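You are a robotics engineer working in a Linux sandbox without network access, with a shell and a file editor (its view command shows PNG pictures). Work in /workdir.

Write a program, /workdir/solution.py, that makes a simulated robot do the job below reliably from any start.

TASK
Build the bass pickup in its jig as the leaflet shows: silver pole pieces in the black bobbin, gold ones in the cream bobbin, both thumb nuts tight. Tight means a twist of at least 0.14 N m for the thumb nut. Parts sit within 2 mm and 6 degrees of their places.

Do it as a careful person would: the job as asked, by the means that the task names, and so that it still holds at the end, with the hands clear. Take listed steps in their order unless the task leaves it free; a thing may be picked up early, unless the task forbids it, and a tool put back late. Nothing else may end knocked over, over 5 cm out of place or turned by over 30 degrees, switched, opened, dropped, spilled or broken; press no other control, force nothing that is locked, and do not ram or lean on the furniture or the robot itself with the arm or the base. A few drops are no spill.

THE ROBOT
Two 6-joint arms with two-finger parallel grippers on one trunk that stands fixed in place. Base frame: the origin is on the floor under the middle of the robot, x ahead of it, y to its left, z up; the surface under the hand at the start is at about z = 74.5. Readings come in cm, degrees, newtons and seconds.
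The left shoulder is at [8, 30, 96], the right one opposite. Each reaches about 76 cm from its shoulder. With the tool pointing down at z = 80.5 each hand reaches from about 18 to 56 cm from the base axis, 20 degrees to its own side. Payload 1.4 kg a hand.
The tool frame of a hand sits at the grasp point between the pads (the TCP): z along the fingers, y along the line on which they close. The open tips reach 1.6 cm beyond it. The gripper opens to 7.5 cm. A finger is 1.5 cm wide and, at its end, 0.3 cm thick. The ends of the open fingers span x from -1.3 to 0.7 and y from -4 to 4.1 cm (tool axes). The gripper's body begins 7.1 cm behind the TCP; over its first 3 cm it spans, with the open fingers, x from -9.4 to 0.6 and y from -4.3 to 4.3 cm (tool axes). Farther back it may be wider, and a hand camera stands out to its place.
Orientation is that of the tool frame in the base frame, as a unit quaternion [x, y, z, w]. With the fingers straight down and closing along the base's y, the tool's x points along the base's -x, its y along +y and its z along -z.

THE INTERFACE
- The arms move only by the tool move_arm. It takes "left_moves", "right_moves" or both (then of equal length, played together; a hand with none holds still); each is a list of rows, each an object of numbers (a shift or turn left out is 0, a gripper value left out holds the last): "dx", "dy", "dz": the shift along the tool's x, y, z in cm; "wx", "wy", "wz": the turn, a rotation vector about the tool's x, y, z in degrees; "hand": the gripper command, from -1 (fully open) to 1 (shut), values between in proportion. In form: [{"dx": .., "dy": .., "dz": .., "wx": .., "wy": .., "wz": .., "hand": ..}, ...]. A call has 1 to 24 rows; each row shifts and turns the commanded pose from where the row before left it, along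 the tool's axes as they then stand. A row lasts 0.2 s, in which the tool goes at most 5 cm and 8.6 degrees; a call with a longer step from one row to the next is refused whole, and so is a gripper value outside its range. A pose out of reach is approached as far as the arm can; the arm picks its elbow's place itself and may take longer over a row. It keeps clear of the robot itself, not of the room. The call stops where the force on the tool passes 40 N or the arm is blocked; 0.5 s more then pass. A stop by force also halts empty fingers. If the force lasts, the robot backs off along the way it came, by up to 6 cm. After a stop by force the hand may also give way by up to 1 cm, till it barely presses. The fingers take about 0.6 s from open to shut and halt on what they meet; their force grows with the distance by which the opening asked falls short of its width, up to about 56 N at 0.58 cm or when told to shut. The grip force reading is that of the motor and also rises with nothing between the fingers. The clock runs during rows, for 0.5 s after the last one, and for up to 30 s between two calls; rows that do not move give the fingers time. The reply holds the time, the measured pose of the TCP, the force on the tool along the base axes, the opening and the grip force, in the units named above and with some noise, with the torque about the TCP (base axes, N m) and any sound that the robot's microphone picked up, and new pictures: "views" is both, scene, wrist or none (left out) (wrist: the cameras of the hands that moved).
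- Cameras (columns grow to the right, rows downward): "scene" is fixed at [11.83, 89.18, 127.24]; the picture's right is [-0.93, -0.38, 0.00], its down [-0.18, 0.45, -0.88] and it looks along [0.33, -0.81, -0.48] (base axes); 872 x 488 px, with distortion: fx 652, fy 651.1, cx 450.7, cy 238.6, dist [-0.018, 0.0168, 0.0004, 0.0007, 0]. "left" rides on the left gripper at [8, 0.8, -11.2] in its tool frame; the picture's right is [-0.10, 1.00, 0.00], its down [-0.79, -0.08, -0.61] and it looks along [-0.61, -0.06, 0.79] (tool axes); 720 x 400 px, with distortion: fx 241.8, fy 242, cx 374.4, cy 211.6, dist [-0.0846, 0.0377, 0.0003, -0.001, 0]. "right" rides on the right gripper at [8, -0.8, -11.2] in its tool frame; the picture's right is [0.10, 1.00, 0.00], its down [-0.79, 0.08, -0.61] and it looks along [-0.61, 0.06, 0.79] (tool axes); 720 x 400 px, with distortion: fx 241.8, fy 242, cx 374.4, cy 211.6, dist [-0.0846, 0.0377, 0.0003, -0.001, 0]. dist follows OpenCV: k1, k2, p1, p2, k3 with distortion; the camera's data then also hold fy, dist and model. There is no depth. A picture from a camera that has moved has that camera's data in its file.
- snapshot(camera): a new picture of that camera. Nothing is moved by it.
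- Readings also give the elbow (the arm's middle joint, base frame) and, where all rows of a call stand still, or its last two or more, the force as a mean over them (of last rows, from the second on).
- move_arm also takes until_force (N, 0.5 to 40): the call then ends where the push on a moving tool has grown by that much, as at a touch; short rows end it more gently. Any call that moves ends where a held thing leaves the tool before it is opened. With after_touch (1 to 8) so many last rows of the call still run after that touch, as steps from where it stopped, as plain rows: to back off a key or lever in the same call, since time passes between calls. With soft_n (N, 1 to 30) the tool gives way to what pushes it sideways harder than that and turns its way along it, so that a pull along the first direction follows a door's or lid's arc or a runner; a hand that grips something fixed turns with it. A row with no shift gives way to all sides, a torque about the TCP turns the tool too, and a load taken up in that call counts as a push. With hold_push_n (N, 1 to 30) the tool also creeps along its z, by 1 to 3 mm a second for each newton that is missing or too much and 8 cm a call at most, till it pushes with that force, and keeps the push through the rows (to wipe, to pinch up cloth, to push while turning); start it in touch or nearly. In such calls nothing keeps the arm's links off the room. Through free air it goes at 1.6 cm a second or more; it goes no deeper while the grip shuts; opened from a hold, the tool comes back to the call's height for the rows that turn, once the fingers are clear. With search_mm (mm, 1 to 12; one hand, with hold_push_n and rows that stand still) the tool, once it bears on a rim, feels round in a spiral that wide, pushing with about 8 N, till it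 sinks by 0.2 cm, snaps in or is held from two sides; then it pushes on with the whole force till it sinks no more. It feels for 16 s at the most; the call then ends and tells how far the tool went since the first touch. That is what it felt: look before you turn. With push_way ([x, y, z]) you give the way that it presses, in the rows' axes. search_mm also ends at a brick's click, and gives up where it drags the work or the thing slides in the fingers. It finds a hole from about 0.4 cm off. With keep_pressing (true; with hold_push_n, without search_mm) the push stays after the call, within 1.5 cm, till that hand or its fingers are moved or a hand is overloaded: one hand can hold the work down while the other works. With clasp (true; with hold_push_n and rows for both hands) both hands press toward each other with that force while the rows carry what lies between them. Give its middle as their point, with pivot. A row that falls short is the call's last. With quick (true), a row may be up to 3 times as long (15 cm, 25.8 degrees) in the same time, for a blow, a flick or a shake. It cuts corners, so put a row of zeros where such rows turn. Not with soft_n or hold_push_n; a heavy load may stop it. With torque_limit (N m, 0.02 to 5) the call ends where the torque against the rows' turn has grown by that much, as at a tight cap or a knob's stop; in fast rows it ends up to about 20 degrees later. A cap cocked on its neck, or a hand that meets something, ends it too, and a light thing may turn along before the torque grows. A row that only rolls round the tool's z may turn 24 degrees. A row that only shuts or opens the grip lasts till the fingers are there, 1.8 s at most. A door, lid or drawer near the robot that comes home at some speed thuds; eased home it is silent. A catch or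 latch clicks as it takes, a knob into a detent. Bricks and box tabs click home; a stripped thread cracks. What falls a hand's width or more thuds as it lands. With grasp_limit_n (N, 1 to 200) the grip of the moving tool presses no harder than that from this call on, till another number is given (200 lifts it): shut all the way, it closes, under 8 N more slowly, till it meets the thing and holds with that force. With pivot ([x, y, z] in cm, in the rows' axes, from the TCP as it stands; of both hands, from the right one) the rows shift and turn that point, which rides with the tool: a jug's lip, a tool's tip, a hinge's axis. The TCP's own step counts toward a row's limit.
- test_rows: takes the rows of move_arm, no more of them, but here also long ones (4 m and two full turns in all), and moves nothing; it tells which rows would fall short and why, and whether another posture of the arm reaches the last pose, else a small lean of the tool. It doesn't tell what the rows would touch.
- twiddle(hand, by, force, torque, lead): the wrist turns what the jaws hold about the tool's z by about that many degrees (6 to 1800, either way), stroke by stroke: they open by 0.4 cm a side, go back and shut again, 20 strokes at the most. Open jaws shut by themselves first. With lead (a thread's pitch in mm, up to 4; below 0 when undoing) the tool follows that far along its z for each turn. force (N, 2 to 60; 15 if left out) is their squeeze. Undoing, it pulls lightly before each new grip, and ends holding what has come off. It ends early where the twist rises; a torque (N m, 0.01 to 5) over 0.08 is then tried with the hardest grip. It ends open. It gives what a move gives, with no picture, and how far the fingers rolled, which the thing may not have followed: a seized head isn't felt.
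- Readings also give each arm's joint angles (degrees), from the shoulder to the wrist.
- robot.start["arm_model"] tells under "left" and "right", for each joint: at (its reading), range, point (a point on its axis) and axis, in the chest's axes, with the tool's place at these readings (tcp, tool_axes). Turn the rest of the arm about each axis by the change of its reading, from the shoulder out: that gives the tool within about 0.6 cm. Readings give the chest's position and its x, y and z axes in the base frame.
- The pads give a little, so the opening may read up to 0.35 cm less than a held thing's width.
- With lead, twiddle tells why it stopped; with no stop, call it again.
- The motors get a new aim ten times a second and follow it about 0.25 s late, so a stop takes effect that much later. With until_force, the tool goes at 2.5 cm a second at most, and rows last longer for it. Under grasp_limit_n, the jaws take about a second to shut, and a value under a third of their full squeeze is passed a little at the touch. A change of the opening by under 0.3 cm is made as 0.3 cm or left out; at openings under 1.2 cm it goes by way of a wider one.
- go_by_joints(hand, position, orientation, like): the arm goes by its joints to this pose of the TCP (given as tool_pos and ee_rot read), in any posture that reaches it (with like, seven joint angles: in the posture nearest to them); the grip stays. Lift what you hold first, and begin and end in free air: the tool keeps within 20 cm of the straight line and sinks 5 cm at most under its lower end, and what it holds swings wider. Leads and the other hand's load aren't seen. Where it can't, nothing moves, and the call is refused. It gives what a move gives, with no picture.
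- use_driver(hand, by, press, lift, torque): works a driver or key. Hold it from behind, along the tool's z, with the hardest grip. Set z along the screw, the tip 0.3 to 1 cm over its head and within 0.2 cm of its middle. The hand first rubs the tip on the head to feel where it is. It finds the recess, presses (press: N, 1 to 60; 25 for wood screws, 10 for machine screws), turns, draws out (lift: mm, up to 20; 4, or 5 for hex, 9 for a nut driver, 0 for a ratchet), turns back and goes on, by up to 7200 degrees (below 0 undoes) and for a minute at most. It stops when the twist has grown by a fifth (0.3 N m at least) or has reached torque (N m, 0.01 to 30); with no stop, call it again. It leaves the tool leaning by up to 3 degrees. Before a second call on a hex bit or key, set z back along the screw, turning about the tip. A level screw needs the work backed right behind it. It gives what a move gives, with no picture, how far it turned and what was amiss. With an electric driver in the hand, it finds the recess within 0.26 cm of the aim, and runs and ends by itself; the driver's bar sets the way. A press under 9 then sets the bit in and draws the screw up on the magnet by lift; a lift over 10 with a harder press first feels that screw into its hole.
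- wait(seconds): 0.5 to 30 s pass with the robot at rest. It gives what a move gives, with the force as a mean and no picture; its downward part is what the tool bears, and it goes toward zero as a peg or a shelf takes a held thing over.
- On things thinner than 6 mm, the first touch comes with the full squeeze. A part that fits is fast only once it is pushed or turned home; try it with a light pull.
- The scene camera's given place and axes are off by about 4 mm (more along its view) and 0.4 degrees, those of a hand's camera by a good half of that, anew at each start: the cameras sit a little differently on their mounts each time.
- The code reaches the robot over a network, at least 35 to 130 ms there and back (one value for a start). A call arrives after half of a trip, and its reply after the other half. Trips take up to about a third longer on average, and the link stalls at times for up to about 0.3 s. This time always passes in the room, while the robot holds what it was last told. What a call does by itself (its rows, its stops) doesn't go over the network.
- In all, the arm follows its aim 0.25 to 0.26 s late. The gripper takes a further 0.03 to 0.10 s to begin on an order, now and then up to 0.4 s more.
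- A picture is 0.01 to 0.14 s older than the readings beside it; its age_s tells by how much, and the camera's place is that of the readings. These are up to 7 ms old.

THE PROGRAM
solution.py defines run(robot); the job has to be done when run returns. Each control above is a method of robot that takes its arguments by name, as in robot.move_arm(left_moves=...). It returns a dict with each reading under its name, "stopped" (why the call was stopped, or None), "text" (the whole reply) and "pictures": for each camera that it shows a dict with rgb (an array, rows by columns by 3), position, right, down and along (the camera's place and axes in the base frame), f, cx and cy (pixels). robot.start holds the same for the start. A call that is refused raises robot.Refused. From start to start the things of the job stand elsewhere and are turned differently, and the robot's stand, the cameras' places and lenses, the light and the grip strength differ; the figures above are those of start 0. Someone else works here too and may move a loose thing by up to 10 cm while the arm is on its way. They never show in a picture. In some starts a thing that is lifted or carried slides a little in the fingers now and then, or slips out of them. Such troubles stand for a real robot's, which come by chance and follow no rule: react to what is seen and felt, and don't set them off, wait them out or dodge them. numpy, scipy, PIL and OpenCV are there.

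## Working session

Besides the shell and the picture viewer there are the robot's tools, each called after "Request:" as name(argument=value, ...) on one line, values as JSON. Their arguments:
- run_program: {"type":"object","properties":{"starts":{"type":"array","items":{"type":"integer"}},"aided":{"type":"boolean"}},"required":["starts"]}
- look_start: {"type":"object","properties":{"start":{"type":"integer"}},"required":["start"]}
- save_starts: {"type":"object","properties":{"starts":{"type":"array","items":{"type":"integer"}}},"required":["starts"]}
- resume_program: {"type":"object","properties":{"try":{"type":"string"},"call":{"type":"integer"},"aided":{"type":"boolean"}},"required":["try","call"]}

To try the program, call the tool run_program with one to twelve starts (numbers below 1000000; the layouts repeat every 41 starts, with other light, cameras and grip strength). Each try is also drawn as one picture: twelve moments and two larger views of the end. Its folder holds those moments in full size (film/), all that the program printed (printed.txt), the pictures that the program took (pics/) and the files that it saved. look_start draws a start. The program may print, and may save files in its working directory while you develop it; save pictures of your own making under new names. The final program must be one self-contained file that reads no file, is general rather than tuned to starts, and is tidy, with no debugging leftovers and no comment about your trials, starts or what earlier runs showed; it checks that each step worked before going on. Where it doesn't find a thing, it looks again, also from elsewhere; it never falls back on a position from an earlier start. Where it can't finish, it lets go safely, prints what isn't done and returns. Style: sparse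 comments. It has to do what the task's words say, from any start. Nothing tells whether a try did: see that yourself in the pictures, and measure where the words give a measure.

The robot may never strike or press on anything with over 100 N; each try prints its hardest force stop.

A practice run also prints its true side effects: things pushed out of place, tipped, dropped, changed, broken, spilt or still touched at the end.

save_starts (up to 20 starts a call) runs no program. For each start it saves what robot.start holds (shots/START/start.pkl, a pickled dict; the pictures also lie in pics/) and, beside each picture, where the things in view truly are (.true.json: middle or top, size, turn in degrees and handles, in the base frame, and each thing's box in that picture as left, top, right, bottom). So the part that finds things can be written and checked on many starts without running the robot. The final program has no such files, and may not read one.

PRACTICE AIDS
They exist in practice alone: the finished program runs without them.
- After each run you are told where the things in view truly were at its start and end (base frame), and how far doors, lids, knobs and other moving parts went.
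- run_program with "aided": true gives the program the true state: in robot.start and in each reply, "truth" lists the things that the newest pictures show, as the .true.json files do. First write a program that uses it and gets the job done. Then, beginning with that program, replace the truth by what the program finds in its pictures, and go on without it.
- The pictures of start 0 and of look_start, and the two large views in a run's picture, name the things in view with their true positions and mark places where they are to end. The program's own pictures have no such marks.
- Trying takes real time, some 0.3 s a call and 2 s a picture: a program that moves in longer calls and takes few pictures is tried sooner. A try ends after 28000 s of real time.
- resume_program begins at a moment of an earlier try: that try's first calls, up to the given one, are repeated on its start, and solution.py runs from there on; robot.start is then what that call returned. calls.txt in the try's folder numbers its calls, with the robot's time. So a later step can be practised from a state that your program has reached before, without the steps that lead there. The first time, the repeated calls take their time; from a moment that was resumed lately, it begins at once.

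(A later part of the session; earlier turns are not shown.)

```bash
cd /workdir/tmp; pgrep -fa far3; cat f1.txt | cut -c1-200 | head -30; grep -v beam f1.txt
```

```text
   beam 46 67.9 14.0 [  8.   9. -57.] [  9.   6. -65.] [  9.   8. -24.] [ 10.   8. -85.]
   beam 179 71.7 14.0 [  8.   8. -62.] [  9.   7. -28.] [  8.   4. -12.] [  9.   5. -52.] [ 9.  7. 84.] [11. 10. 64.]
   beam 392 74.2 14.0 [  8.   5. -30.] [  9.   7. -55.] [  7.   3. -12.] [ 7. -1. -9.] [11.  9. 77.] [ 9.  7. 73.]
   beam 274 78.0 14.0 [  8.   4. -33.] [ 7.  1. -9.] [  9.   6. -48.] [ 11.   9. -89.] [10.  6. 70.] [ 11.   8. -67.]
   beam 191 81.8 14.0 [  7.   3. -34.] [ 6. -2. -8.] [ 11.   8. -74.] [11.  8. 79.] [12. 10. 57.] [ 10.   6. -86.]
   beam 303 86.6 14.0 [13.  9. 71.] [ 11.   7. -86.] [  8.   1. -40.] [ 11.   7. -60.] [13. 10. 43.] [  6.  -0. -10.]
   beam 225 88.8 14.0 [13.  9. 84.] [ 11.   6. -74.] [13.  9. 53.] [ 12.   7. -43.] [13. 10. 23.] [11. 12. 45.]
   beam 501 91.3 14.0 [ 13.   8. -81.] [13.  8. 72.] [11. 11. 72.] [ 11.   6. -60.] [13.  9. 29.] [11. 13. 28.]
   beam 700 91.5 9.5 [ 9. 12. 62.] [11. 10. 86.] [ 13.   7. -88.] [10.  8. 70.] [ 13.   7. -57.] [12. 12. 34.]
25 bobbin [8.2 9.8 0.6] hard 14.0 gain -26.8 left -> [9.9 8.2 0.6] yaw -43 -85 lean 64 roll 84 wag -12 str 50.3 way [-2.1 -5.6] 0.0 hard 14.0 24s
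   beam 74 68.5 14.0 [ 9.  7. 84.] [  9.   6. -72.] [11. 10. 64.] [ 10.   6. -45.] [12. 11. 43.] [12. 12. 21.]
   beam 750 71.7 14.0 [11.  9. 77.] [ 9.  7. 73.] [12. 10. 54.] [  9.   5. -82.] [12. 11. 27.] [ 11.   8. -70.]
   beam 650 74.0 14.0 [ 11.   9. -89.] [12.  9. 68.] [10.  6. 70.] [ 11.   7. -67.] [12. 10. 39.] [13.  7. 72.]
   beam 489 76.3 14.0 [12.  9. 81.] [10.  7. 78.] [ 11.   7. -76.] [13.  9. 48.] [ 11.   7. -47.] [13. 11. 20.]
   beam 356 78.6 14.0 [ 12.   8. -84.] [13.  8. 71.] [ 10.   6. -88.] [ 12.   7. -67.] [13. 10. 27.] [13. 11.  4.]
   beam 243 81.0 14.0 [ 12.   8. -70.] [12.  8. 85.] [13.  8. 57.] [ 10.   6. -76.] [13. 10.  6.] [ 12.   6. -45.]
   beam 117 84.1 14.0 [ 12.   7. -81.] [13.  9. 40.] [ 10.   5. -64.] [13.  8.  9.] [13.  5. 15.]
   beam 108 87.7 14.0 [ 12.   6. -58.] [12.  8. 72.] [13.  8. 49.] [ 13.   6. -84.] [13.  7.  9.] [ 10.   4. -47.]
   beam 126 90.0 14.0 [13.  7. 62.] [ 13.   6. -70.] [12.  9. 27.]
   beam 124 94.4 14.0 [13.  6. 86.] [11.  9. 52.] [13.  8. 33.] [13.  6. 57.] [13. 10. 15.] [11.  8. 82.]
25 bobbin [9.9 8.2 0.6] hard 14.0 gain -3.5 left -> [9.5 7.3 0.6] yaw -85 84 lean 60 roll 91 wag 2 str 48.8 way [-0.3 -2. ] 0.0 hard 14.0 25s
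   beam 51 68.4 14.0 [ 9.  7. 73.] [  9.   5. -82.] [10.  9. 62.] [11. 10. 35.] [ 10.   5. -52.] [12. 12.  3.]
   beam 557 71.4 14.0 [11.  8. 76.] [ 9.  6. 85.] [11. 10. 48.] [12.  8. 52.] [12. 11. 21.] [ 11.   7. -72.]
   beam 647 73.7 14.0 [11.  8. 90.] [11.  9. 61.] [ 10.   6. -69.] [10.  5. 81.] [13.  7. 75.] [12. 10. 27.]
   beam 446 75.9 14.0 [11.  9. 75.] [ 10.   6. -84.] [10.  6. 70.] [11.  9. 49.] [ 11.   6. -55.] [13.  6. 64.]
   beam 379 78.2 14.0 [12.  8. 88.] [11.  8. 62.] [ 10.   6. -89.] [12.  9. 40.] [ 12.   7. -59.] [13.  6. 77.]
   beam 351 80.5 14.0 [ 11.   8. -78.] [12.  7. 75.] [13.  9. 59.] [ 10.   5. -75.] [ 12.   7. -49.] [12.  9. 29.]
   beam 339 83.2 14.0 [12.  7. 89.] [13.  9. 72.] [12.  8. 41.] [ 12.   6. -59.] [11.  6. 56.] [13.  9. 18.]
   beam 313 85.9 14.0 [13.  8. 86.] [ 12.   6. -78.] [13.  7. 58.] [12. 10. 48.] [13.  8. 31.] [11.  5. 59.]
   beam 346 88.6 14.0 [ 13.   8. -79.] [12.  9. 70.] [ 12.   5. -49.] [12. 11. 33.] [13.  8. 37.] [11.  6. 82.]
25 bobbin [8.2 9.8 0.6] hard 14.0 gain -26.8 left -> [9.9 8.2 0.6] yaw -43 -85 lean 64 roll 84 wag -12 str 50.3 way [-2.1 -5.6] 0.0 hard 14.0 24s
25 bobbin [9.9 8.2 0.6] hard 14.0 gain -3.5 left -> [9.5 7.3 0.6] yaw -85 84 lean 60 roll 91 wag 2 str 48.8 way [-0.3 -2. ] 0.0 hard 14.0 25s
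25 bobbin [9.5 7.3 0.6] hard 14.0 gain -3.8 left -> [8.9 6.6 0.6] yaw 84 73 lean 60 roll 85 wag -8 str 50.0 way [-0.7 -1.9] 0.0 hard 14.0 28s
25 bobbin [8.9 6.6 0.6] hard 14.0 gain -4.4 left -> [9.1 6.  0.6] yaw 73 85 lean 44 roll 102 wag 11 str 47.9 way [ 0. -2.] 0.0 hard 14.0 5s
25 bobbin [9.1 6.  0.6] hard 14.0 gain -4.5 left -> [8.7 4.8 0.6] yaw 85 79 lean 48 roll 93 wag 4 str 50.3 way [-0.3 -2. ] 0.0 hard 14.0 5s
25 bobbin [8.7 4.8 0.6] hard 14.0 gain -5.0 left -> [9.  4.  0.6] yaw 79 -88 lean 44 roll 104 wag 13 str 49.3 way [ 0. -2.] 0.0 hard 14.0 3s
25 bobbin [9.  4.  0.6] hard 14.0 gain -5.1 left -> [9.  3.  0.6] yaw -88 -76 lean 44 roll 95 wag 5 str 49.6 way [-0.3 -2. ] 0.0 hard 14.0 2s
25 bobbin [9.  3.  0.6] hard 14.0 gain -4.8 left -> [8.9 2.2 0.6] yaw -76 -64 lean 44 roll 96 wag 6 str 49.9 way [-0.3 -2. ] 0.0 hard 14.0 2s
25 bobbin [8.9 2.2 0.6] hard 14.0 gain -5.2 left -> [9.  1.5 0.6] yaw -64 -54 lean 44 roll 106 wag 15 str 49.9 way [ 0. -2.] 0.0 hard 14.0 1s
```

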